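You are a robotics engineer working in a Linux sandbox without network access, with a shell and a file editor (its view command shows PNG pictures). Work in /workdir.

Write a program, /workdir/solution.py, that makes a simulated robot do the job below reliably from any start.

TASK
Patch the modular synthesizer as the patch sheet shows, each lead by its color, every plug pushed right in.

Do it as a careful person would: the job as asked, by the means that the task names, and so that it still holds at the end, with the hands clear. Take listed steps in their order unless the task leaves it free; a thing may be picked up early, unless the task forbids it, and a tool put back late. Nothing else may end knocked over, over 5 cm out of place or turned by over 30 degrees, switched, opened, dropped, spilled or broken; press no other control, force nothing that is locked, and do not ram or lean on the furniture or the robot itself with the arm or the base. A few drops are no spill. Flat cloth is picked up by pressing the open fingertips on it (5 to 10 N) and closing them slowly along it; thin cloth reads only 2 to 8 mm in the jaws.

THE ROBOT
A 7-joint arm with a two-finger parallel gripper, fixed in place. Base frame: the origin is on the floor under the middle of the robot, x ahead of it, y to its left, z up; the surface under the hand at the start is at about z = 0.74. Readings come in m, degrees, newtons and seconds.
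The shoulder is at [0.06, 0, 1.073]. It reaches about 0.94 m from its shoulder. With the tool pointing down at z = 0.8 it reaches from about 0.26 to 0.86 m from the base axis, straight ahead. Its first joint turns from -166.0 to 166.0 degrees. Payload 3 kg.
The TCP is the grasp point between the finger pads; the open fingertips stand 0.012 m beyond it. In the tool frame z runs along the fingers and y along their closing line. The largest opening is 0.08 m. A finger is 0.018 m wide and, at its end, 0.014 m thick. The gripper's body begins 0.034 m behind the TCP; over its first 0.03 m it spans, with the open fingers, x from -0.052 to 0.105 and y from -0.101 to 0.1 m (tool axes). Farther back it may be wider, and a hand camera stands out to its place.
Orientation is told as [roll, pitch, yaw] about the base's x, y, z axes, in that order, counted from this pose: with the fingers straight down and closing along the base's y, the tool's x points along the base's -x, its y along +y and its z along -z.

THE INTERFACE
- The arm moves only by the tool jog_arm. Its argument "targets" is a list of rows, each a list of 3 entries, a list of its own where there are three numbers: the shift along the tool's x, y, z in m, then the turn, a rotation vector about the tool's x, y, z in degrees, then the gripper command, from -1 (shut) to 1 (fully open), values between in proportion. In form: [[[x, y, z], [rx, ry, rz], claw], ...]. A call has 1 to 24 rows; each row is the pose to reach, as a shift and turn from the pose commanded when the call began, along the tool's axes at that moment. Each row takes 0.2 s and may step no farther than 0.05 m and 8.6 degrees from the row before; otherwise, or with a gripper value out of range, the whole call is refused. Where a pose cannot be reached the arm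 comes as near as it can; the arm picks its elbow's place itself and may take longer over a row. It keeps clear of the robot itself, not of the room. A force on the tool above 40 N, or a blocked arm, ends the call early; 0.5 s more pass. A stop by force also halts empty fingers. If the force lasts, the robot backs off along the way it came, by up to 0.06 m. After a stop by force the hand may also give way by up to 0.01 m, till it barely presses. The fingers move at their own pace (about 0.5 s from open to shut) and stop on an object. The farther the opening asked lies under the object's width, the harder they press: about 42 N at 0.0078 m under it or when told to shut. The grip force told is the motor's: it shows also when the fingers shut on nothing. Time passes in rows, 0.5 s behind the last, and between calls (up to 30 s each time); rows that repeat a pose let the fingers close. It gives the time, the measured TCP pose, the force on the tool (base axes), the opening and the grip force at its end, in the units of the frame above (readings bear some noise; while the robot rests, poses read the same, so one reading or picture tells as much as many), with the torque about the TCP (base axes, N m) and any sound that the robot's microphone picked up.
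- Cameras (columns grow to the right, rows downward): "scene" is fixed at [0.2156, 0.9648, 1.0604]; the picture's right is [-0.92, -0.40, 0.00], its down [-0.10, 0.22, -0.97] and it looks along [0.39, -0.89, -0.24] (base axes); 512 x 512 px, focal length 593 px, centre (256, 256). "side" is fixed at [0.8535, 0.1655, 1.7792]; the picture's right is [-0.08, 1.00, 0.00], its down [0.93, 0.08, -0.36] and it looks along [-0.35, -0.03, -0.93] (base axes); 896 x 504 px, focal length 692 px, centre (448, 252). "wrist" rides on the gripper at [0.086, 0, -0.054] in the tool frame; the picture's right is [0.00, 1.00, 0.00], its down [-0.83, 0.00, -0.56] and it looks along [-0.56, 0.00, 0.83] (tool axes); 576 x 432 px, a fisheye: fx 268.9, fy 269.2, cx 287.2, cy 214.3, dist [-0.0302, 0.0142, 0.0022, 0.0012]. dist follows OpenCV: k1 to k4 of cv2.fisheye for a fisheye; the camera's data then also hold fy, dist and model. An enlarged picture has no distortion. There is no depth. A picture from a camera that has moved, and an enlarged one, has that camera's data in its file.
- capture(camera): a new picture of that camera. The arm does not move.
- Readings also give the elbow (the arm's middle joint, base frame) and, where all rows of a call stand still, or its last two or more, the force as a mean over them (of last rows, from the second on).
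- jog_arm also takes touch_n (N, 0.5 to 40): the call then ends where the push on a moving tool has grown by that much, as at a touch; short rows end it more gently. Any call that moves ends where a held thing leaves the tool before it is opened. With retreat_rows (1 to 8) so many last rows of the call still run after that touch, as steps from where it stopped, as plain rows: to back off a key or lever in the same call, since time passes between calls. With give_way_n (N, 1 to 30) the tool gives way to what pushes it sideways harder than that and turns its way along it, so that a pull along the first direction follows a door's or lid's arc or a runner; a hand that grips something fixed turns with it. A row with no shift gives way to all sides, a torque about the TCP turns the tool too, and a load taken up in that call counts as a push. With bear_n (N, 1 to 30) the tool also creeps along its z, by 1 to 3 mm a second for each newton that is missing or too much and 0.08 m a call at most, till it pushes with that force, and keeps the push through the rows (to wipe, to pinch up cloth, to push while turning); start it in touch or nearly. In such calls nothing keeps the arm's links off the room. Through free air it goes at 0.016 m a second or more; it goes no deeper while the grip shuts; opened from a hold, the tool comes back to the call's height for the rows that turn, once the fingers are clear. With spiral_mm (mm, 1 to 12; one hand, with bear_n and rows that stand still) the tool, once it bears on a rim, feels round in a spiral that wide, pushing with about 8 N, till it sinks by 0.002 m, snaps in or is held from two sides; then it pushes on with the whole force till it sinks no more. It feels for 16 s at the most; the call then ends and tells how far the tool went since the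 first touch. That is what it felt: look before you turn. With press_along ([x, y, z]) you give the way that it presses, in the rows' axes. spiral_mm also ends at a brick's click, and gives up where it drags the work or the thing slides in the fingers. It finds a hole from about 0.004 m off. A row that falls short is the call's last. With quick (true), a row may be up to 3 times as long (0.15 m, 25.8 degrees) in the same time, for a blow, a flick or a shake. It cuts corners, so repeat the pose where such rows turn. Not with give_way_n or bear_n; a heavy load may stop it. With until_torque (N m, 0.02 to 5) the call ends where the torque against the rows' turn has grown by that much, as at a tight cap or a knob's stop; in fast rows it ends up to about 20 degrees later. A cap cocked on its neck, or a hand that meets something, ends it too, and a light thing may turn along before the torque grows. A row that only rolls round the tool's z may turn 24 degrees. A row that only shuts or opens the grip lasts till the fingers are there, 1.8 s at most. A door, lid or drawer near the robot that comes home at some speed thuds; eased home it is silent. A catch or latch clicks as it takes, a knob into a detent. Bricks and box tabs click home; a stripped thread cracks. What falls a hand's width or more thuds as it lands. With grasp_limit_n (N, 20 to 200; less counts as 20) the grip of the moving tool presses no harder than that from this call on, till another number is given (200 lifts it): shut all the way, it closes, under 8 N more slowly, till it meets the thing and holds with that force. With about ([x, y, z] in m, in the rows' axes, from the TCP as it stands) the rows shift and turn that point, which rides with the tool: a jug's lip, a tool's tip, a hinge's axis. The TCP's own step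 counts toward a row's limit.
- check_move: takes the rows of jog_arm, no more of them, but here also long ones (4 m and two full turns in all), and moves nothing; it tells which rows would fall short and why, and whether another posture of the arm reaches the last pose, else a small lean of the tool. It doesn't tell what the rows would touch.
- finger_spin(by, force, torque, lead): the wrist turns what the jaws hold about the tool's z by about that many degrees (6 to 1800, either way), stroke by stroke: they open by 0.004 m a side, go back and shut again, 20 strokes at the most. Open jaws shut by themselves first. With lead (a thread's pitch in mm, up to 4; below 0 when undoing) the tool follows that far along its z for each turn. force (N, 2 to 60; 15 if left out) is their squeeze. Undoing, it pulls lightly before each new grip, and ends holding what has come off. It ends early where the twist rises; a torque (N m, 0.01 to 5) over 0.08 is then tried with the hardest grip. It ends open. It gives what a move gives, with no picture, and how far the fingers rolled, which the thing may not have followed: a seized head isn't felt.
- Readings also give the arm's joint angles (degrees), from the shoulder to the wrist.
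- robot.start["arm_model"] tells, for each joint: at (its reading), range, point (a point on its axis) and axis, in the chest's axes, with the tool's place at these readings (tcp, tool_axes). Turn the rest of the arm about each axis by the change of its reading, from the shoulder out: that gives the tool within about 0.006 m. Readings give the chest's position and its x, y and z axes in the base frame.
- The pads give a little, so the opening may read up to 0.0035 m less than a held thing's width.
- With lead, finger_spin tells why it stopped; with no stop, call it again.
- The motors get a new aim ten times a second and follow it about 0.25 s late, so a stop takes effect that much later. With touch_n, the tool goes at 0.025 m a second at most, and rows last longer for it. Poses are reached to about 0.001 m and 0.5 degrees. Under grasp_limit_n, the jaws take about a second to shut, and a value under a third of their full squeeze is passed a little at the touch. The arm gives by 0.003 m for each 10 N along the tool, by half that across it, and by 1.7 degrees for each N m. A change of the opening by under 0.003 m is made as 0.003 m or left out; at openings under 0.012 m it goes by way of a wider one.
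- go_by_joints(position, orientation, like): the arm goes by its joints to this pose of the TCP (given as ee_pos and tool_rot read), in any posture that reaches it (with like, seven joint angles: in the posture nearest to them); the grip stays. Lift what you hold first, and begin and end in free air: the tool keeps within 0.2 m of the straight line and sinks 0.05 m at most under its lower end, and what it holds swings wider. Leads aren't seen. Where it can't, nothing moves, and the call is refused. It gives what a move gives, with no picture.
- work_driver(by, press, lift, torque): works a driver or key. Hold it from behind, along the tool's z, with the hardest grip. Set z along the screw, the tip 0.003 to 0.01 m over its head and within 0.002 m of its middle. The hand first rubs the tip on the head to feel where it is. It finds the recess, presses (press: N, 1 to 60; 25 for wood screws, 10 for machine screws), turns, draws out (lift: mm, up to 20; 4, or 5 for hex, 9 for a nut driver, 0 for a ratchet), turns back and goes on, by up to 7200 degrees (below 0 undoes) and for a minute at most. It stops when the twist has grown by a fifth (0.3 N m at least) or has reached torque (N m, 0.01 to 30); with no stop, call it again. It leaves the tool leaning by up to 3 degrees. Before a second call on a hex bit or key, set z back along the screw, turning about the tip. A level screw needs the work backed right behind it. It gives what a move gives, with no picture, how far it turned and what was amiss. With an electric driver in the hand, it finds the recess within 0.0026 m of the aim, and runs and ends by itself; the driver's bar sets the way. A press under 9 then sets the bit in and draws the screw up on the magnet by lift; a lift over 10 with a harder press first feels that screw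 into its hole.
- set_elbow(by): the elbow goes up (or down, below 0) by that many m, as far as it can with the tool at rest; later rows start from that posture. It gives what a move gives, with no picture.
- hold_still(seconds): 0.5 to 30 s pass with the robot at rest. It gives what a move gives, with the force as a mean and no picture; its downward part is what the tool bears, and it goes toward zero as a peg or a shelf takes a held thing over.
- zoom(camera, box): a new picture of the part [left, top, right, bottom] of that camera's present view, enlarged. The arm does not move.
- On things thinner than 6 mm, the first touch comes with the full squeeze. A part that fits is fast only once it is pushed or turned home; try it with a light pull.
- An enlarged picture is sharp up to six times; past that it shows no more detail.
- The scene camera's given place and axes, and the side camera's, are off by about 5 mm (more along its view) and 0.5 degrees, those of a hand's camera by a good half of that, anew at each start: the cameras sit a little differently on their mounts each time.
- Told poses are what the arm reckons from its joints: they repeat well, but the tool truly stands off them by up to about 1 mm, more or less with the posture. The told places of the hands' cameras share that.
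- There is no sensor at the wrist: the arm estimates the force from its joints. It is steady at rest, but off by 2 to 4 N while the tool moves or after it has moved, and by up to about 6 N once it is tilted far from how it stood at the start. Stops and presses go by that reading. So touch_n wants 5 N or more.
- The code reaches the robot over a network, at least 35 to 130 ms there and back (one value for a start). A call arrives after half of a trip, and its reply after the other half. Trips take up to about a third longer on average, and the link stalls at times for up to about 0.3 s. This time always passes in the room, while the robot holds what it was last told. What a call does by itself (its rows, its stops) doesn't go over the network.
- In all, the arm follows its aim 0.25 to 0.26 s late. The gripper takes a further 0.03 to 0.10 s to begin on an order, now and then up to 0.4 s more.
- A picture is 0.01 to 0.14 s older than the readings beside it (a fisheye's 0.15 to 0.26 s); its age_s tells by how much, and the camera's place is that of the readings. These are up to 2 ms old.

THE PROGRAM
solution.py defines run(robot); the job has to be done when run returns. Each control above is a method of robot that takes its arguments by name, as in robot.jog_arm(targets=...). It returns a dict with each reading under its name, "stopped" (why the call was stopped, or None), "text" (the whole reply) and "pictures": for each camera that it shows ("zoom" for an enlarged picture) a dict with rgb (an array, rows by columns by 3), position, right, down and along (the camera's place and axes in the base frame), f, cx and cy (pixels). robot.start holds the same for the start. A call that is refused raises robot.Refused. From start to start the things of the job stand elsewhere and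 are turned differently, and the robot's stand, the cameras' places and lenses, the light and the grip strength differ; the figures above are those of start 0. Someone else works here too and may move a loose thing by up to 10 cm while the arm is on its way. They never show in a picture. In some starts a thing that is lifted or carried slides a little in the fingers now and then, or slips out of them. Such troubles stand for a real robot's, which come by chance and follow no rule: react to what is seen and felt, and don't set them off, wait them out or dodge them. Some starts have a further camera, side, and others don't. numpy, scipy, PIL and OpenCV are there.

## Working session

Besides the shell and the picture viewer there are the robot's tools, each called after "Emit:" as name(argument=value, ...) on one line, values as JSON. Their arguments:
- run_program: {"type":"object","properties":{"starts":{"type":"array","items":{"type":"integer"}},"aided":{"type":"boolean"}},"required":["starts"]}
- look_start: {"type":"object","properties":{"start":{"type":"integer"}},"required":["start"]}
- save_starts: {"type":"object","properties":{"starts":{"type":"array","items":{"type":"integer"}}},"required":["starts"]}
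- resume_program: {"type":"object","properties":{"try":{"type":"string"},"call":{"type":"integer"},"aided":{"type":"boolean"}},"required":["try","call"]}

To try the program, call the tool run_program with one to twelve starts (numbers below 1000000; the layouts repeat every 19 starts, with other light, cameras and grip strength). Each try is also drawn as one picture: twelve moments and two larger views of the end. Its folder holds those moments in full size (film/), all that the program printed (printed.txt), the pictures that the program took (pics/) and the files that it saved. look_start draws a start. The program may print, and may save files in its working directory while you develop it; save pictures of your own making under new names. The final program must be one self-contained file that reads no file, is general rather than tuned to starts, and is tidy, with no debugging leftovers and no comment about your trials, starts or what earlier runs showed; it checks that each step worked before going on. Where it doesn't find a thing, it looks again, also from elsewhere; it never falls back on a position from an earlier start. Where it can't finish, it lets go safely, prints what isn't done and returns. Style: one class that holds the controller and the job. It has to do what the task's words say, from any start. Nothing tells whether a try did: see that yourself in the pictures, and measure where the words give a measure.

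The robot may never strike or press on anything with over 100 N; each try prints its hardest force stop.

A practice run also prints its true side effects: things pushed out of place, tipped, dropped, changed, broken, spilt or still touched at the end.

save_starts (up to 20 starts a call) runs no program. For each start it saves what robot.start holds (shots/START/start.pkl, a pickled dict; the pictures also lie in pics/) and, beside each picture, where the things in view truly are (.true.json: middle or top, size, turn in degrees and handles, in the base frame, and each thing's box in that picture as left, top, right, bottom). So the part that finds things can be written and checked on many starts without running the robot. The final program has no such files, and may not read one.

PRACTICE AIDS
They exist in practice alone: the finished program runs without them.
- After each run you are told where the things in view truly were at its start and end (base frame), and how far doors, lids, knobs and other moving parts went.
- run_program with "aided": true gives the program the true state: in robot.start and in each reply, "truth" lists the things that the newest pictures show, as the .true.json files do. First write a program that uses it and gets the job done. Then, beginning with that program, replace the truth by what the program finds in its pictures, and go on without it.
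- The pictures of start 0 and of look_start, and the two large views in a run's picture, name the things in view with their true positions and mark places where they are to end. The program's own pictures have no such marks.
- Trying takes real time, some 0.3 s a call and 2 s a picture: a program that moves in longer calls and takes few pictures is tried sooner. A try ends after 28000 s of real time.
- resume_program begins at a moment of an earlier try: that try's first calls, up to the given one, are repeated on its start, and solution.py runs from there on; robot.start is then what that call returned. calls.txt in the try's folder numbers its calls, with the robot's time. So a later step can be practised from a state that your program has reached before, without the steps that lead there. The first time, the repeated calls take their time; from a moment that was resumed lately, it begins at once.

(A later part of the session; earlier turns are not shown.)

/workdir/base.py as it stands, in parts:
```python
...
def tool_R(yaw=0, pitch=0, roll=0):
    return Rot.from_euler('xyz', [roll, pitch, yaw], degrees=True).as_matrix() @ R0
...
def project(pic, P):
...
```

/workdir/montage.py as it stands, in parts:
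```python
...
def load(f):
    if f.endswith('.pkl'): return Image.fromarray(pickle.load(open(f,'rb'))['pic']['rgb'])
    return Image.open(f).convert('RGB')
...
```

```bash
cd /workdir; ls runs; for s in 0 5; do echo; cat runs/00[6-9]_start$s/printed.txt | cut -c1-200; done
```

```text
002_start0
003_start0
004_start0
005_start0
006_start0
006_start4
006_start5
006_start7

-0.19 0.00 0.20 p-0 dt1.6 e0.5 0.2 [25, -19, -2, 161, -1, 38, 19] [0.04, -0.01, 1.4] 
-0.19 0.00 0.04 p45 dt1.7 e0.9 0.3 [22, 28, -4, 129, 12, 67, 4] [0.27, 0.08, 1.31] 
-0.19 0.00 0.10 p45 dt1.0 e1.0 0.3 [23, 20, -4, 131, 11, 74, 6] [0.23, 0.06, 1.34] 
-0.01 0.17 0.15 p15 dt1.4 e0.6 0.4 [28, 11, -2, 138, 8, 45, 15] [0.19, 0.07, 1.37] 
-0.01 0.17 0.15 p-15 dt1.3 e1.0 0.2 [40, 12, -10, 142, -18, 14, 43] [0.18, 0.08, 1.36] 
-0.01 0.17 0.15 p-45 dt2.1 e1.0 0.0 [96, 48, -70, 132, -48, -18, 97] [0.11, 0.26, 1.26] 
-0.01 0.17 0.07 p-45 dt1.8 e0.5 0.0 [93, 59, -62, 131, -31, -24, 90] [0.12, 0.3, 1.2] 
-0.04 0.17 0.15 p-45 dt1.1 e0.7 0.1 [103, 45, -70, 140, -35, -18, 85] [0.08, 0.26, 1.27] 
-0.19 0.00 0.10 p-15 dt1.6 e1.0 0.1 [49, 10, -17, 145, -18, 12, 44] [0.17, 0.08, 1.37] 
-0.19 0.00 0.10 p15 dt1.3 e0.4 0.2 [35, 10, -8, 140, 10, 44, 14] [0.18, 0.07, 1.37] 
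-0.19 0.00 0.10 p45 dt1.4 e0.8 0.2 [28, 20, -10, 131, 13, 74, 4] [0.23, 0.07, 1.34] 
-0.19 0.00 0.04 p45 dt1.1 e0.3 0.2 [27, 29, -8, 129, 14, 68, 2] [0.26, 0.09, 1.31] 
-0.19 0.00 0.10 p45 dt1.0 e0.5 0.3 [27, 20, -9, 131, 12, 74, 4] [0.23, 0.07, 1.34] 
-0.05 -0.13 0.15 p15 dt1.3 e0.5 0.3 [27, 6, -12, 146, 6, 44, 4] [0.17, 0.03, 1.38] 
-0.05 -0.13 0.15 p-15 dt1.5 e0.6 0.4 [24, 3, -16, 158, -2, 5, 5] [0.16, 0.02, 1.38] 
-0.05 -0.13 0.15 p-45 dt3.9 e0.3 0.2 [93, 45, -79, 147, 138, 34, -101] [0.13, 0.24, 1.28] 
-0.05 -0.13 0.07 p-45 dt1.0 e0.7 0.2 [84, 55, -66, 144, 151, 40, -105] [0.16, 0.27, 1.23] 
-0.08 -0.13 0.15 p-45 dt1.2 e0.6 0.1 [99, 44, -82, 152, 140, 34, -104] [0.11, 0.24, 1.29] 
-0.19 0.00 0.10 p-15 dt1.3 e0.1 0.1 [103, 26, -82, 154, 73, 22, -49] [0.11, 0.16, 1.35] 
-0.19 0.00 0.10 p15 dt1.5 e0.2 0.2 [98, 35, -80, 144, 46, 57, -25] [0.11, 0.2, 1.32] 
-0.19 0.00 0.10 p45 dt1.5 e0.5 0.3 [81, 42, -63, 128, 38, 88, -18] [0.17, 0.23, 1.28] 
-0.19 0.00 0.04 p45 dt0.9 e0.2 0.2 [75, 49, -55, 126, 44, 84, -21] [0.2, 0.24, 1.24] 
-0.19 0.00 0.10 p45 dt1.0 e1.0 0.3 [81, 42, -63, 128, 38, 88, -18] [0.17, 0.22, 1.28] 
-0.05 0.02 0.15 p15 dt1.3 e1.0 0.3 [99, 36, -76, 140, 47, 58, -18] [0.11, 0.21, 1.32] 
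-0.05 0.02 0.15 p-15 dt1.4 e0.3 0.2 [107, 32, -75, 148, 69, 24, -31] [0.08, 0.2, 1.33] 
-0.05 0.02 0.15 p-45 dt2.5 e0.7 0.1 [108, 51, -72, 140, 138, 18, -81] [0.05, 0.27, 1.25] 
-0.05 0.02 0.07 p-45 dt0.9 e0.6 0.2 [103, 63, -63, 137, 150, 24, -83] [0.06, 0.31, 1.18] 
-0.08 0.02 0.15 p-45 dt1.3 e0.9 0.2 [114, 50, -74, 144, 140, 18, -82] [0.03, 0.27, 1.26] 
-0.19 0.00 0.10 p-15 dt2.2 e0.3 0.2 [110, 24, -75, 152, 61, 17, -25] [0.09, 0.16, 1.35] 
-0.19 0.00 0.10 p15 dt1.4 e0.6 0.2 [100, 29, -75, 143, 41, 54, -15] [0.11, 0.18, 1.34] 
-0.19 0.00 0.10 p45 dt1.4 e0.7 0.2 [77, 39, -59, 128, 35, 86, -16] [0.18, 0.21, 1.29] 

-0.19 0.00 0.20 p0 dt2.5 e0.7 0.3 [49, -38, 22, 174, 20, 44, -5] [-0.05, -0.08, 1.37] 
-0.19 0.00 0.04 p45 dt1.8 e0.8 0.1 [39, 23, 22, 144, -5, 60, 10] [0.19, 0.14, 1.34] 
-0.19 0.00 0.10 p45 dt0.9 e0.6 0.1 [37, 12, 25, 146, 0, 68, 7] [0.15, 0.11, 1.37] 
-0.01 0.17 0.15 p15 dt1.5 e1.1 0.3 [42, 0, 31, 154, 6, 41, 11] [0.08, 0.08, 1.39] 
-0.01 0.17 0.15 p-15 dt1.5 e1.4 0.4 [42, 2, 32, 157, -37, 9, 53] [0.09, 0.09, 1.39] 
-0.01 0.17 0.15 p-45 dt2.1 e1.1 0.2 [2, 38, 79, 145, -123, 48, 118] [0.26, 0.09, 1.31] 
-0.01 0.17 0.07 p-45 dt0.9 e0.8 0.1 [9, 54, 68, 144, -137, 60, 119] [0.32, 0.12, 1.23] 
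-0.04 0.17 0.15 p-45 dt1.2 e0.6 0.4 [-6, 61, 85, 153, -129, 68, 108] [0.35, 0.06, 1.22] 
-0.19 0.00 0.10 p-15 dt1.4 e0.6 0.3 [-19, 65, 89, 154, -95, 64, 82] [0.36, -0.01, 1.21] 
-0.19 0.00 0.10 p15 dt1.3 e0.5 0.2 [-24, 68, 87, 150, -67, 76, 62] [0.36, -0.05, 1.19] 
-0.19 0.00 0.10 p45 dt1.4 e1.5 0.4 [-23, 69, 79, 142, -48, 93, 51] [0.37, -0.04, 1.17] 
-0.19 0.00 0.04 p45 dt0.9 e0.9 0.2 [-19, 72, 70, 139, -55, 89, 51] [0.38, -0.03, 1.14] 
-0.19 0.00 0.10 p45 dt1.0 e0.4 0.4 [-24, 69, 79, 142, -48, 94, 52] [0.37, -0.05, 1.17] 
-0.05 -0.13 0.15 p15 dt1.3 e1.1 0.2 [-42, 69, 89, 153, -69, 80, 49] [0.33, -0.14, 1.19] 
-0.05 -0.13 0.15 p-15 dt1.5 e1.0 0.2 [-59, 72, 88, 161, -98, 62, 49] [0.29, -0.22, 1.17] 
-0.05 -0.13 0.15 p-45 dt1.3 e0.1 0.2 [-67, 81, 76, 159, -136, 44, 54] [0.26, -0.26, 1.1] 
-0.05 -0.13 0.07 p-45 dt1.0 e0.9 0.1 [-63, 86, 63, 154, -151, 42, 57] [0.27, -0.25, 1.06] 
-0.08 -0.13 0.15 p-45 dt1.1 e0.2 0.2 [-73, 78, 75, 163, -137, 41, 54] [0.23, -0.28, 1.12] 
-0.19 0.00 0.10 p-15 dt2.5 e0.7 0.3 [-63, -22, 96, 152, -110, -29, 96] [0.08, 0.15, 1.36] 
-0.19 0.00 0.10 p-7 dt1.0 e42.1 21.9 [-68, -24, 106, 144, -128, -32, 118] [0.08, 0.17, 1.35] 
-0.19 0.00 0.10 p-6 dt0.7 e101.4 51.5 [-68, -25, 106, 144, -128, -33, 118] [0.07, 0.17, 1.35] 
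-0.19 0.00 0.04 p-6 dt1.0 e141.2 51.3 [-84, -32, 123, 135, -122, -33, 116] [0.11, 0.21, 1.32] 
-0.19 0.00 0.10 p-7 dt0.9 e101.2 51.7 [-69, -23, 108, 144, -129, -32, 120] [0.08, 0.17, 1.35] 
-0.05 0.02 0.15 p-21 dt1.4 e88.5 35.8 [-26, -4, 64, 153, -132, -14, 116] [0.1, 0.06, 1.39] 
-0.05 0.02 0.15 p-21 dt0.8 e89.5 6.0 [-23, -4, 61, 153, -132, -13, 116] [0.11, 0.06, 1.39] 
-0.05 0.02 0.15 p-22 dt0.7 e115.8 23.5 [-15, -3, 53, 153, -130, -13, 114] [0.11, 0.06, 1.39] 
-0.05 0.02 0.07 p-21 dt1.0 e134.3 23.7 [-11, -2, 49, 154, -130, -11, 113] [0.12, 0.05, 1.39] 
-0.08 0.02 0.15 p-21 dt1.3 e122.6 23.8 [-20, -22, 55, 150, -128, -33, 117] [0.01, 0.09, 1.38] 
-0.19 0.00 0.10 p-21 dt0.8 e123.6 5.8 [-21, -22, 56, 150, -129, -33, 118] [0.01, 0.09, 1.38] 
-0.19 0.00 0.10 p-20 dt0.7 e134.8 35.5 [-21, -22, 56, 150, -129, -33, 118] [0.02, 0.09, 1.38] 
-0.19 0.00 0.10 p-20 dt0.8 e155.7 65.1 [-22, -22, 57, 150, -129, -33, 118] [0.02, 0.09, 1.38] 
```

```bash
cd /workdir; cat > t4.py <<'EOF'
import pickle
from base import *
outs=[]
for i,cam in ((12,'side'),(13,'side'),(14,'side'),(15,'side')):
    pic=pickle.load(open(f'shots/{i}/start.pkl','rb'))['pictures'][cam]
    im=pic['rgb'].copy()
    for (x,y) in ((-0.1,0.15),(-0.15,0.15),(-0.1,0.2),(-0.15,0.2)):
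        P=project(pic,[[x,y,z] for z in np.arange(0.74,1.6,0.1)])
        for p in P: cv2.circle(im,tuple(int(k) for k in p),2,(255*(x<-0.12),255,255*(y>0.17)),-1)
    outs.append(im)
cv2.imwrite('view/m.png',cv2.resize(np.vstack([np.hstack(outs[:2]),np.hstack(outs[2:])])[...,::-1],None,fx=0.8,fy=0.8))
EOF
python3 t4.py
```

```text
(no output)
```

View /workdir/view/m.png

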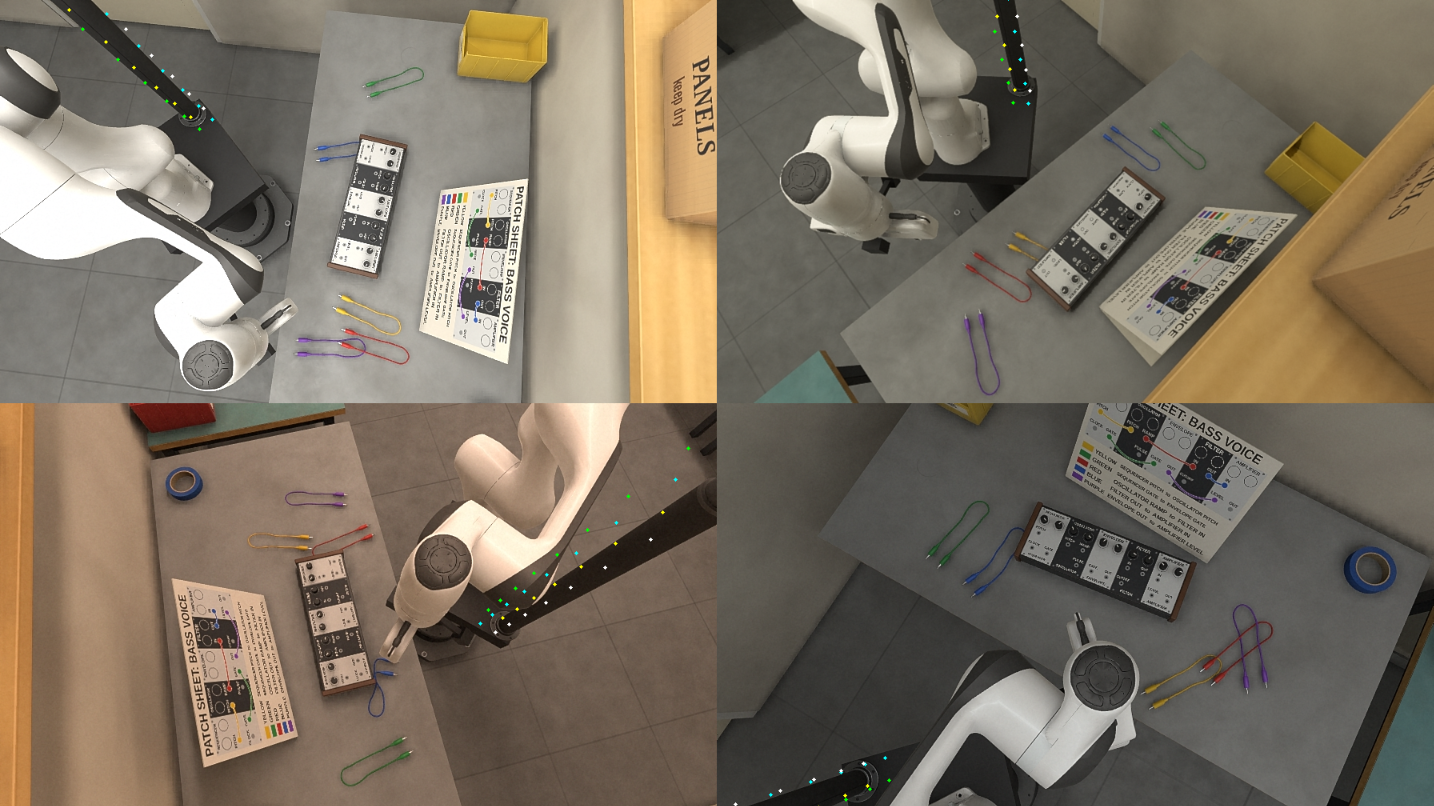

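```bash
cd /workdir; cat > t5.py <<'EOF'
import pickle,json
from base import *
from scipy import ndimage
def top_view(pic,x0,y0,nx,ny,res,z):
    X=x0+res*np.arange(nx); Y=y0+res*np.arange(ny)
    G=np.stack(np.broadcast_arrays(X[:,None],Y[None,:],z),-1)
    px=project(pic,G).astype(np.float32)
    D=G-pic['position']; cosang=(D@pic['along'])/np.linalg.norm(D,axis=-1)
    H,W=pic['rgb'].shape[:2]
    ok=(cosang>0.5)&(px[...,0]>=0)&(px[...,0]<W-1)&(px[...,1]>=0)&(px[...,1]<H-1)
    return cv2.remap(pic['rgb'],px[...,0],px[...,1],cv2.INTER_LINEAR),ok
def template(ang,res):
    g=np.arange(-54,55)*res; X,Y=np.meshgrid(g,g,indexing='ij'); c,s=np.cos(ang),np.sin(ang)
    u=X*c+Y*s; v=-X*s+Y*c
    inside=(abs(u)<0.070)&(abs(v)<0.204)
    light=(abs(u)<0.064)&(abs(v)<0.19)&(np.round(v/0.076)%2==0)&(np.hypot(u-0.037,(v%0.038)-0.019)>0.011)
    t=np.where(inside,light-light[inside].mean(),0).astype(np.float32)
    return t/np.linalg.norm(t),inside.astype(np.float32)
res=0.004; out={}
for i in range(19):
    t0=time.time()
    d=pickle.load(open(f'shots/{i}/start.pkl','rb'))
    views=[]
    for cam,pic in d['pictures'].items():
        im,ok=top_view(pic,-0.5,-1.1,400,550,res,0.787)
        g=np.log(cv2.cvtColor(im,cv2.COLOR_RGB2GRAY).astype(np.float32)+8); g=np.where(ok,g,np.median(g[ok])).astype(np.float32)
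        views.append(cv2.GaussianBlur(g-g.mean(),(0,0),1))
    best=(0,)
    X,Y=np.meshgrid(-0.5+res*np.arange(400),-1.1+res*np.arange(550),indexing='ij'); az=np.arctan2(Y,X); r=np.hypot(X,Y)
    for ang in np.radians(np.arange(0,360,4)):
        t,m=template(ang,res); n=m.sum(); S=[]
        for g in views:
            var=cv2.filter2D(g*g,-1,m)-cv2.filter2D(g,-1,m)**2/n
            S.append(np.clip(cv2.filter2D(g,-1,t)/np.sqrt(var+n*0.05),0,1))
        S=np.array(S); s=(S**2).sum(0)*(np.cos(az-ang)>0.1)*(r>0.3)*(r<1)
        k=np.unravel_index(s.argmax(),s.shape)
        if s[k]>best[0]: best=(s[k],X[k],Y[k],np.degrees(ang),S[:,k[0],k[1]])
    out[i]=best[1:4]
    print(i,np.round(best[:4],3).tolist(),np.round(best[4],2),round(time.time()-t0,1))
pickle.dump(out,open('synths.pkl','wb'))
EOF
python3 t5.py
```

```text
0 [1.299, 0.588, 0.16, 4.0] [0.38 0.76 0.76] 6.8
1 [1.15, 0.54, 0.016, 352.0] [0.73 0.71 0.33] 6.9
2 [1.256, 0.488, 0.444, 40.0] [0.39 0.72 0.77] 7.1
3 [0.635, 0.28, 0.472, 56.0] [0.05 0.6  0.53] 7.0
4 [0.645, 0.536, 0.18, 344.0] [0.   0.77 0.24] 7.2
5 [1.263, 0.268, 0.416, 56.0] [0.76 0.5  0.66] 6.9
6 [1.216, 0.404, 0.408, 52.0] [0.48 0.74 0.66] 7.1
7 [1.634, 0.78, 0.012, 0.0] [0.75 0.67 0.79] 7.2
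8 [1.714, 0.368, 0.476, 48.0] [0.74 0.72 0.81] 7.1
9 [1.25, 0.408, 0.416, 28.0] [0.77 0.68 0.43] 7.1
10 [1.223, 0.332, 0.58, 36.0] [0.56 0.77 0.56] 7.3
11 [1.218, 0.472, 0.548, 36.0] [0.76 0.46 0.66] 7.3
12 [1.214, 0.424, 0.42, 36.0] [0.74 0.42 0.7 ] 7.2
13 [1.321, 0.344, 0.428, 52.0] [0.75 0.46 0.74] 7.1
14 [1.453, 0.276, 0.42, 44.0] [0.53 0.78 0.76] 7.1
15 [1.756, 0.508, 0.508, 52.0] [0.72 0.78 0.79] 7.2
16 [1.403, 0.4, 0.364, 24.0] [0.7  0.77 0.57] 7.5
17 [1.544, 0.416, 0.56, 52.0] [0.77 0.77 0.6 ] 7.1
18 [1.278, 0.344, 0.448, 60.0] [0.59 0.68 0.68] 7.0
```

```bash
cd /workdir; cat > kin.py <<'EOF'
import pickle
from base import *
class Arm:
    def __init__(s,start):
        m=start['arm_model']; A=np.array(start['chest axes']).T; c=np.array(start['chest position'])
        s.q0=np.radians(m['at']); s.lim=np.radians(m['range']); s.pt=np.array(m['point'])@A.T+c
        s.ax=np.array(m['axis'])@A.T; s.ax/=np.linalg.norm(s.ax,axis=1)[:,None]
        s.tcp=A@m['tcp']+c; s.T=A@np.array(m['tool_axes']).T
    def fk(s,q):
        n=len(q); R=np.tile(np.eye(3),(n,1,1)); t=np.zeros((n,3)); P=[]; W=[]
        for i in range(7):
            p=R@s.pt[i]+t; P.append(p); W.append(R@s.ax[i])
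            R=R@Rot.from_rotvec(np.outer(q[:,i]-s.q0[i],s.ax[i])).as_matrix(); t=p-R@s.pt[i]
        return R@s.tcp+t,R@s.T,np.stack(P,1),np.stack(W,1)
    def ik(s,q,p,R,it=40):
        q=q.copy()
        for k in range(it):
            tp,tR,P,W=s.fk(q)
            e=np.concatenate([p-tp,0.3*Rot.from_matrix(R@tR.transpose(0,2,1)).as_rotvec()],1)
            J=np.concatenate([np.cross(W,tp[:,None]-P),0.3*W],2)
            dq=(J@np.linalg.solve(J.transpose(0,2,1)@J+1e-4*np.eye(6),e[...,None]))[...,0]
            q=np.clip(q+dq/np.maximum(1,np.abs(dq).max(1,keepdims=True)/0.4),s.lim[:,0],s.lim[:,1])
        return q,np.linalg.norm(e,axis=1)
def segd(a,b,c,d,n=8):
    t=np.linspace(0,1,n)[None,:,None]; p=a[:,None]*(1-t)+b[:,None]*t
    e=d-c; k=np.clip(((p-c[:,None])*e[:,None]).sum(-1)/(e*e).sum(-1)[:,None],0,1)
    return np.linalg.norm(p-c[:,None]-k[...,None]*e[:,None],axis=-1).min(1)
def clear(arm,q):
    tp,tR,P,W=arm.fk(q); n=len(q); T=lambda v:np.tile(v,(n,1))
    S,E,Wr=P[:,0],P[:,3],P[:,4]; F=tp-0.207*tR[:,:,2]
    mast=np.minimum(segd(S,E,T([-.16,.17,.7]),T([-.16,.17,1.8])),segd(E,Wr,T([-.16,.17,.7]),T([-.16,.17,1.8])))
    col=np.minimum(segd(Wr,F,T([.06,0,.74]),S),segd(F,tp,T([.06,0,.74]),S))
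    return mast,col,Wr[:,2],E
if __name__=='__main__':
    SY=pickle.load(open('synths.pkl','rb')); SY[3]=(0.41,0.39,55)
    arm=Arm(pickle.load(open('shots/0/start.pkl','rb')))
    rng=np.random.default_rng(0); seeds=rng.uniform(arm.lim[:,0],arm.lim[:,1],(400,7)); seeds[:,1]=abs(seeds[:,1])
    for i in (0,1,4,5,9,10,13,14,16,18,7):
        x,y,yaw=SY[i]; a=np.radians(yaw); u=np.array([np.cos(a),np.sin(a),0]); v=np.array([-u[1],u[0],0]); C=np.array([x,y,0.806])
        for uu,vv in ((0,0.171),(-0.04,0.019),(-0.04,-0.133)):
            q,e=arm.ik(seeds,C+(uu-0.01)*u+vv*v,tool_R(yaw,-45)); q=q[e<1e-3]
            m=np.degrees(np.minimum(q-arm.lim[:,0],arm.lim[:,1]-q).min(1)); mast,col,wz,E=clear(arm,q)
            ok=(mast>0.12)&(col>0.17)&(E[:,2]>1.0)&(q[:,1]>0)
            s=f'{i} {vv:.2f}'
            for name,sel in (('L',q[:,2]<0),('R',q[:,2]>=0)):
                k=np.where(ok&sel)[0]
                if len(k): k=k[np.argmax(m[k])]; s+=f' {name} m{m[k]:.0f} {np.round(np.degrees(q[k])).astype(int).tolist()} mast{mast[k]:.2f} col{col[k]:.2f} ez{E[k,2]:.2f}'
            print(s)
EOF
python3 kin.py
```

```text
0 0.17 L m34 [98, 65, -52, 113, 128, 4, -55] mast0.23 col0.48 ez1.16 R m16 [-36, 80, 72, 128, -140, 73, 103] mast0.28 col0.45 ez1.10
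0 0.02 L m19 [110, 77, -65, 138, 145, 31, -64] mast0.20 col0.37 ez1.11 R m15 [-61, 67, 69, 144, -146, 59, 104] mast0.28 col0.36 ez1.17
0 -0.13 L m12 [92, 71, -67, 146, 152, 47, -89] mast0.25 col0.34 ez1.14 R m12 [-89, 76, 67, 146, -152, 47, 82] mast0.28 col0.34 ez1.12
1 0.17 L m26 [101, 68, -59, 128, 138, 13, -56] mast0.23 col0.41 ez1.15 R m15 [-60, 84, 72, 143, -146, 80, 102] mast0.28 col0.37 ez1.08
1 0.02 L m13 [112, 85, -62, 152, 151, 40, -57] mast0.19 col0.29 ez1.06 R m12 [-85, 63, 69, 156, -152, 58, 107] mast0.28 col0.29 ez1.19
1 -0.13 L m9 [76, 56, -67, 156, 155, 49, -108] mast0.28 col0.28 ez1.22 R m9 [-125, 90, 61, 156, -155, 48, 60] mast0.28 col0.28 ez1.04
4 0.17 L m36 [98, 63, -54, 123, 29, 3, 56] mast0.23 col0.46 ez1.17 R m6 [-28, 88, 77, 121, -137, 95, 113] mast0.28 col0.48 ez1.06
4 0.02 L m34 [93, 44, -61, 133, -121, 2, -175] mast0.25 col0.39 ez1.27 R m6 [-54, 86, 74, 149, -144, 97, 113] mast0.28 col0.34 ez1.07
4 -0.13 L m20 [43, 13, -28, 154, -143, 30, -185] mast0.28 col0.27 ez1.36 R m17 [11, 11, 2, 155, -141, 34, -192] mast0.28 col0.27 ez1.37
5 0.17 L m20 [130, 31, -42, 132, -144, 14, -176] mast0.13 col0.38 ez1.31 R m14 [-1, 85, 72, 147, -148, 80, 101] mast0.28 col0.35 ez1.08
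5 0.02 L m0 [78, 13, -9, 151, -164, 29, -183] mast0.26 col0.28 ez1.36 R m10 [-25, 59, 68, 158, -154, 54, 109] mast0.28 col0.28 ez1.21
5 -0.13 L m10 [132, 48, -68, 157, 154, 48, -119] mast0.13 col0.27 ez1.26 R m10 [-66, 88, 60, 156, -154, 45, 57] mast0.28 col0.27 ez1.04
9 0.17 L m32 [128, 65, -49, 114, 94, -1, -15] mast0.12 col0.49 ez1.16 R m13 [-1, 86, 75, 125, -141, 83, 104] mast0.28 col0.46 ez1.07
9 0.02 L m23 [88, 26, -31, 134, -140, 19, -186] mast0.25 col0.38 ez1.33 R m16 [-30, 83, 72, 147, -148, 78, 101] mast0.28 col0.35 ez1.09
9 -0.13 L m9 [130, 68, -65, 147, 155, 35, -84] mast0.12 col0.31 ez1.16 R m12 [-51, 62, 68, 151, -152, 52, 105] mast0.28 col0.31 ez1.20
10 0.17 L m37 [119, 61, -46, 102, -13, 4, 77] mast0.16 col0.56 ez1.18 R m15 [29, 80, 69, 98, -130, 73, 104] mast0.28 col0.58 ez1.10
10 0.02 L m29 [127, 61, -46, 109, 129, -4, -59] mast0.12 col0.49 ez1.18 R m16 [0, 82, 73, 127, -140, 78, 103] mast0.28 col0.45 ez1.09
10 -0.13 L m14 [78, 28, -21, 127, -150, 17, -186] mast0.27 col0.40 ez1.32 R m19 [-25, 76, 70, 140, -145, 65, 99] mast0.28 col0.38 ez1.12
13 0.17 L m21 [102, 29, -25, 127, -143, 16, -188] mast0.21 col0.41 ez1.31 R m19 [-5, 80, 71, 140, -145, 71, 99] mast0.28 col0.39 ez1.10
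13 0.02 R m12 [-27, 60, 67, 150, -152, 49, 105] mast0.28 col0.32 ez1.20
13 -0.13 L m15 [117, 47, -64, 148, 149, 46, -120] mast0.19 col0.33 ez1.26 R m14 [-56, 79, 65, 146, -150, 38, 68] mast0.28 col0.33 ez1.10
14 0.17 L m11 [120, 33, -38, 127, -116, 14, -198] mast0.16 col0.43 ez1.30 R m12 [5, 85, 74, 139, -143, 87, 107] mast0.28 col0.39 ez1.08
14 0.02 L m19 [90, 16, -19, 148, -145, 28, -187] mast0.24 col0.30 ez1.36 R m14 [67, 14, 3, 149, -143, 31, -195] mast0.27 col0.30 ez1.36
14 -0.13 R m5 [-53, 64, 66, 160, -159, 49, 97] mast0.28 col0.25 ez1.18
16 0.17 L m26 [125, 60, -45, 116, 111, -7, -33] mast0.13 col0.47 ez1.18 R m10 [-7, 84, 74, 132, -140, 87, 109] mast0.28 col0.43 ez1.08
16 0.02 L m24 [89, 21, -33, 142, -140, 23, -185] mast0.26 col0.34 ez1.34 R m14 [-38, 82, 70, 154, -150, 82, 103] mast0.28 col0.30 ez1.09
16 -0.13 L m4 [130, 62, -65, 154, 160, 35, -90] mast0.12 col0.27 ez1.19 R m9 [-60, 57, 68, 158, -155, 51, 109] mast0.28 col0.27 ez1.22
18 0.17 L m12 [79, 25, -3, 129, -149, 21, -197] mast0.25 col0.40 ez1.32 R m18 [-4, 74, 69, 139, -146, 61, 98] mast0.28 col0.39 ez1.13
18 0.02 L m6 [130, 40, -58, 143, 158, 32, -125] mast0.13 col0.33 ez1.29 R m12 [-31, 72, 67, 147, -152, 46, 87] mast0.28 col0.33 ez1.14
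18 -0.13 L m23 [102, 37, -55, 141, 141, 42, -131] mast0.23 col0.37 ez1.30 R m20 [-49, 78, 64, 138, -144, 30, 61] mast0.28 col0.37 ez1.11
7 0.17 L m34 [57, 65, -42, 89, 115, 6, -65] mast0.28 col0.59 ez1.15 R m28 [-35, 70, 58, 98, -129, 42, 91] mast0.28 col0.57 ez1.14
7 0.02 L m29 [61, 66, -57, 108, 135, 27, -85] mast0.28 col0.52 ez1.16 R m28 [-56, 66, 58, 110, -136, 33, 89] mast0.28 col0.52 ez1.16
7 -0.13 L m33 [28, 50, -38, 106, 131, 25, -112] mast0.28 col0.54 ez1.23 R m32 [-67, 67, 54, 104, -131, 19, 75] mast0.28 col0.54 ez1.15
```

```bash
cd /workdir && ls && cat base.py && cat kin.py && cat mk.sh
```

```text
ba.py
ba0.pkl
base.py
e1.py
e2.py
e3.py
e4.py
e5.py
kin.py
mk.sh
montage.py
pics
runs
shots
solution.py
start0
synths.pkl
t1.py
t2.py
t3.py
t4.py
t5.py
view
import numpy as np, cv2, time, pickle
from scipy.spatial.transform import Rotation as Rot
R0 = np.diag([-1.0, 1.0, -1.0])
def rpy_to_R(rpy):
    return Rot.from_euler('xyz', rpy, degrees=True).as_matrix() @ R0
def R_to_rpy(R):
    return Rot.from_matrix(R @ R0.T).as_euler('xyz', degrees=True)
def tool_R(yaw=0, pitch=0, roll=0):
    return Rot.from_euler('xyz', [roll, pitch, yaw], degrees=True).as_matrix() @ R0
class Dev:
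    def __init__(s, robot):
        s.r = robot; s.last = robot.start
        s.p = np.array(robot.start['ee_pos'], float); s.R = rpy_to_R(robot.start['tool_rot'])
        s.g = 1.0 if robot.start['opening'] > 0.07 else -1.0
        s.n = 0
    def note(s, o, tag=''):
        s.last = o
        print(tag, 't', o['t'], 'p', o['ee_pos'], 'r', o['tool_rot'], 'F', o['wrist_force'], 'T', o['torque'], 'op', o['opening'], o['grip_force'], 'stop', o['stopped'], list(o.get('pictures', {})))
        return o
    def move(s, p=None, R=None, g=None, step=0.04, dstep=8.0, tag='', hold=0, **kw):
        p = s.p if p is None else np.array(p, float); R = s.R if R is None else R
        if g is not None: s.g = g
        while True:
            d = s.R.T @ (p - s.p); rv = Rot.from_matrix(s.R.T @ R).as_rotvec(degrees=True)
            n = max(1, int(np.ceil(np.linalg.norm(d) / step)), int(np.ceil(np.linalg.norm(rv) / dstep)))
            m = min(n, 24 - hold)
            rows = [[(d * k / n).tolist(), (rv * k / n).tolist(), s.g] for k in range(1, m + 1)]
            rows += [rows[-1]] * hold
            o = s.note(s.r.jog_arm(targets=rows, **kw), tag)
            if o['stopped']:
                print(o['text'])
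                s.p = np.array(o['ee_pos']); s.R = rpy_to_R(o['tool_rot']); return o
            s.p = s.p + s.R @ (d * m / n); s.R = s.R @ Rot.from_rotvec(rv * m / n, degrees=True).as_matrix()
            if m == n: return o
    def save(s, name, pic):
        pickle.dump(dict(pic=pic, ee=s.last['ee_pos'], rot=s.last['tool_rot'], op=s.last['opening']), open(name + '.pkl', 'wb'))
    def cap(s, cam, name=None):
        o = s.r.capture(camera=cam); pic = o['pictures'][cam]
        if name: s.save(name, pic)
        return pic
    def zoom(s, cam, box, name=None):
        o = s.r.zoom(camera=cam, box=[int(b) for b in box]); pic = o['pictures']['zoom']
        if name: s.save(name, pic)
        return pic
def project(pic, P):
    P = np.asarray(P, float) - pic['position']
    x = P @ pic['right']; y = P @ pic['down']; z = P @ pic['along']
    if pic.get('model') == 'fisheye':
        r = np.hypot(x, y); th = np.arctan2(r, z); k = pic['dist']
        d = th * (1 + k[0]*th**2 + k[1]*th**4 + k[2]*th**6 + k[3]*th**8) / np.maximum(r, 1e-9)
        return np.stack([pic['cx'] + pic['f']*x*d, pic['cy'] + pic['fy']*y*d], -1)
    return np.stack([pic['cx'] + pic['f']*x/z, pic['cy'] + pic.get('fy', pic['f'])*y/z], -1)
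import pickle
from base import *
class Arm:
    def __init__(s,start):
        m=start['arm_model']; A=np.array(start['chest axes']).T; c=np.array(start['chest position'])
        s.q0=np.radians(m['at']); s.lim=np.radians(m['range']); s.pt=np.array(m['point'])@A.T+c
        s.ax=np.array(m['axis'])@A.T; s.ax/=np.linalg.norm(s.ax,axis=1)[:,None]
        s.tcp=A@m['tcp']+c; s.T=A@np.array(m['tool_axes']).T
    def fk(s,q):
        n=len(q); R=np.tile(np.eye(3),(n,1,1)); t=np.zeros((n,3)); P=[]; W=[]
        for i in range(7):
            p=R@s.pt[i]+t; P.append(p); W.append(R@s.ax[i])
            R=R@Rot.from_rotvec(np.outer(q[:,i]-s.q0[i],s.ax[i])).as_matrix(); t=p-R@s.pt[i]
        return R@s.tcp+t,R@s.T,np.stack(P,1),np.stack(W,1)
    def ik(s,q,p,R,it=40):
        q=q.copy()
        for k in range(it):
            tp,tR,P,W=s.fk(q)
            e=np.concatenate([p-tp,0.3*Rot.from_matrix(R@tR.transpose(0,2,1)).as_rotvec()],1)
            J=np.concatenate([np.cross(W,tp[:,None]-P),0.3*W],2)
            dq=(J@np.linalg.solve(J.transpose(0,2,1)@J+1e-4*np.eye(6),e[...,None]))[...,0]
            q=np.clip(q+dq/np.maximum(1,np.abs(dq).max(1,keepdims=True)/0.4),s.lim[:,0],s.lim[:,1])
        return q,np.linalg.norm(e,axis=1)
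def segd(a,b,c,d,n=8):
    t=np.linspace(0,1,n)[None,:,None]; p=a[:,None]*(1-t)+b[:,None]*t
    e=d-c; k=np.clip(((p-c[:,None])*e[:,None]).sum(-1)/(e*e).sum(-1)[:,None],0,1)
    return np.linalg.norm(p-c[:,None]-k[...,None]*e[:,None],axis=-1).min(1)
def clear(arm,q):
    tp,tR,P,W=arm.fk(q); n=len(q); T=lambda v:np.tile(v,(n,1))
    S,E,Wr=P[:,0],P[:,3],P[:,4]; F=tp-0.207*tR[:,:,2]
    mast=np.minimum(segd(S,E,T([-.16,.17,.7]),T([-.16,.17,1.8])),segd(E,Wr,T([-.16,.17,.7]),T([-.16,.17,1.8])))
    col=np.minimum(segd(Wr,F,T([.06,0,.74]),S),segd(F,tp,T([.06,0,.74]),S))
    return mast,col,Wr[:,2],E
if __name__=='__main__':
    SY=pickle.load(open('synths.pkl','rb')); SY[3]=(0.41,0.39,55)
    arm=Arm(pickle.load(open('shots/0/start.pkl','rb')))
    rng=np.random.default_rng(0); seeds=rng.uniform(arm.lim[:,0],arm.lim[:,1],(400,7)); seeds[:,1]=abs(seeds[:,1])
    for i in (0,1,4,5,9,10,13,14,16,18,7):
        x,y,yaw=SY[i]; a=np.radians(yaw); u=np.array([np.cos(a),np.sin(a),0]); v=np.array([-u[1],u[0],0]); C=np.array([x,y,0.806])
        for uu,vv in ((0,0.171),(-0.04,0.019),(-0.04,-0.133)):
            q,e=arm.ik(seeds,C+(uu-0.01)*u+vv*v,tool_R(yaw,-45)); q=q[e<1e-3]
            m=np.degrees(np.minimum(q-arm.lim[:,0],arm.lim[:,1]-q).min(1)); mast,col,wz,E=clear(arm,q)
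            ok=(mast>0.12)&(col>0.17)&(E[:,2]>1.0)&(q[:,1]>0)
            s=f'{i} {vv:.2f}'
            for name,sel in (('L',q[:,2]<0),('R',q[:,2]>=0)):
                k=np.where(ok&sel)[0]
                if len(k): k=k[np.argmax(m[k])]; s+=f' {name} m{m[k]:.0f} {np.round(np.degrees(q[k])).astype(int).tolist()} mast{mast[k]:.2f} col{col[k]:.2f} ez{E[k,2]:.2f}'
            print(s)
#!/bin/bash
cat /workdir/base.py "$@" > /workdir/solution.py
```

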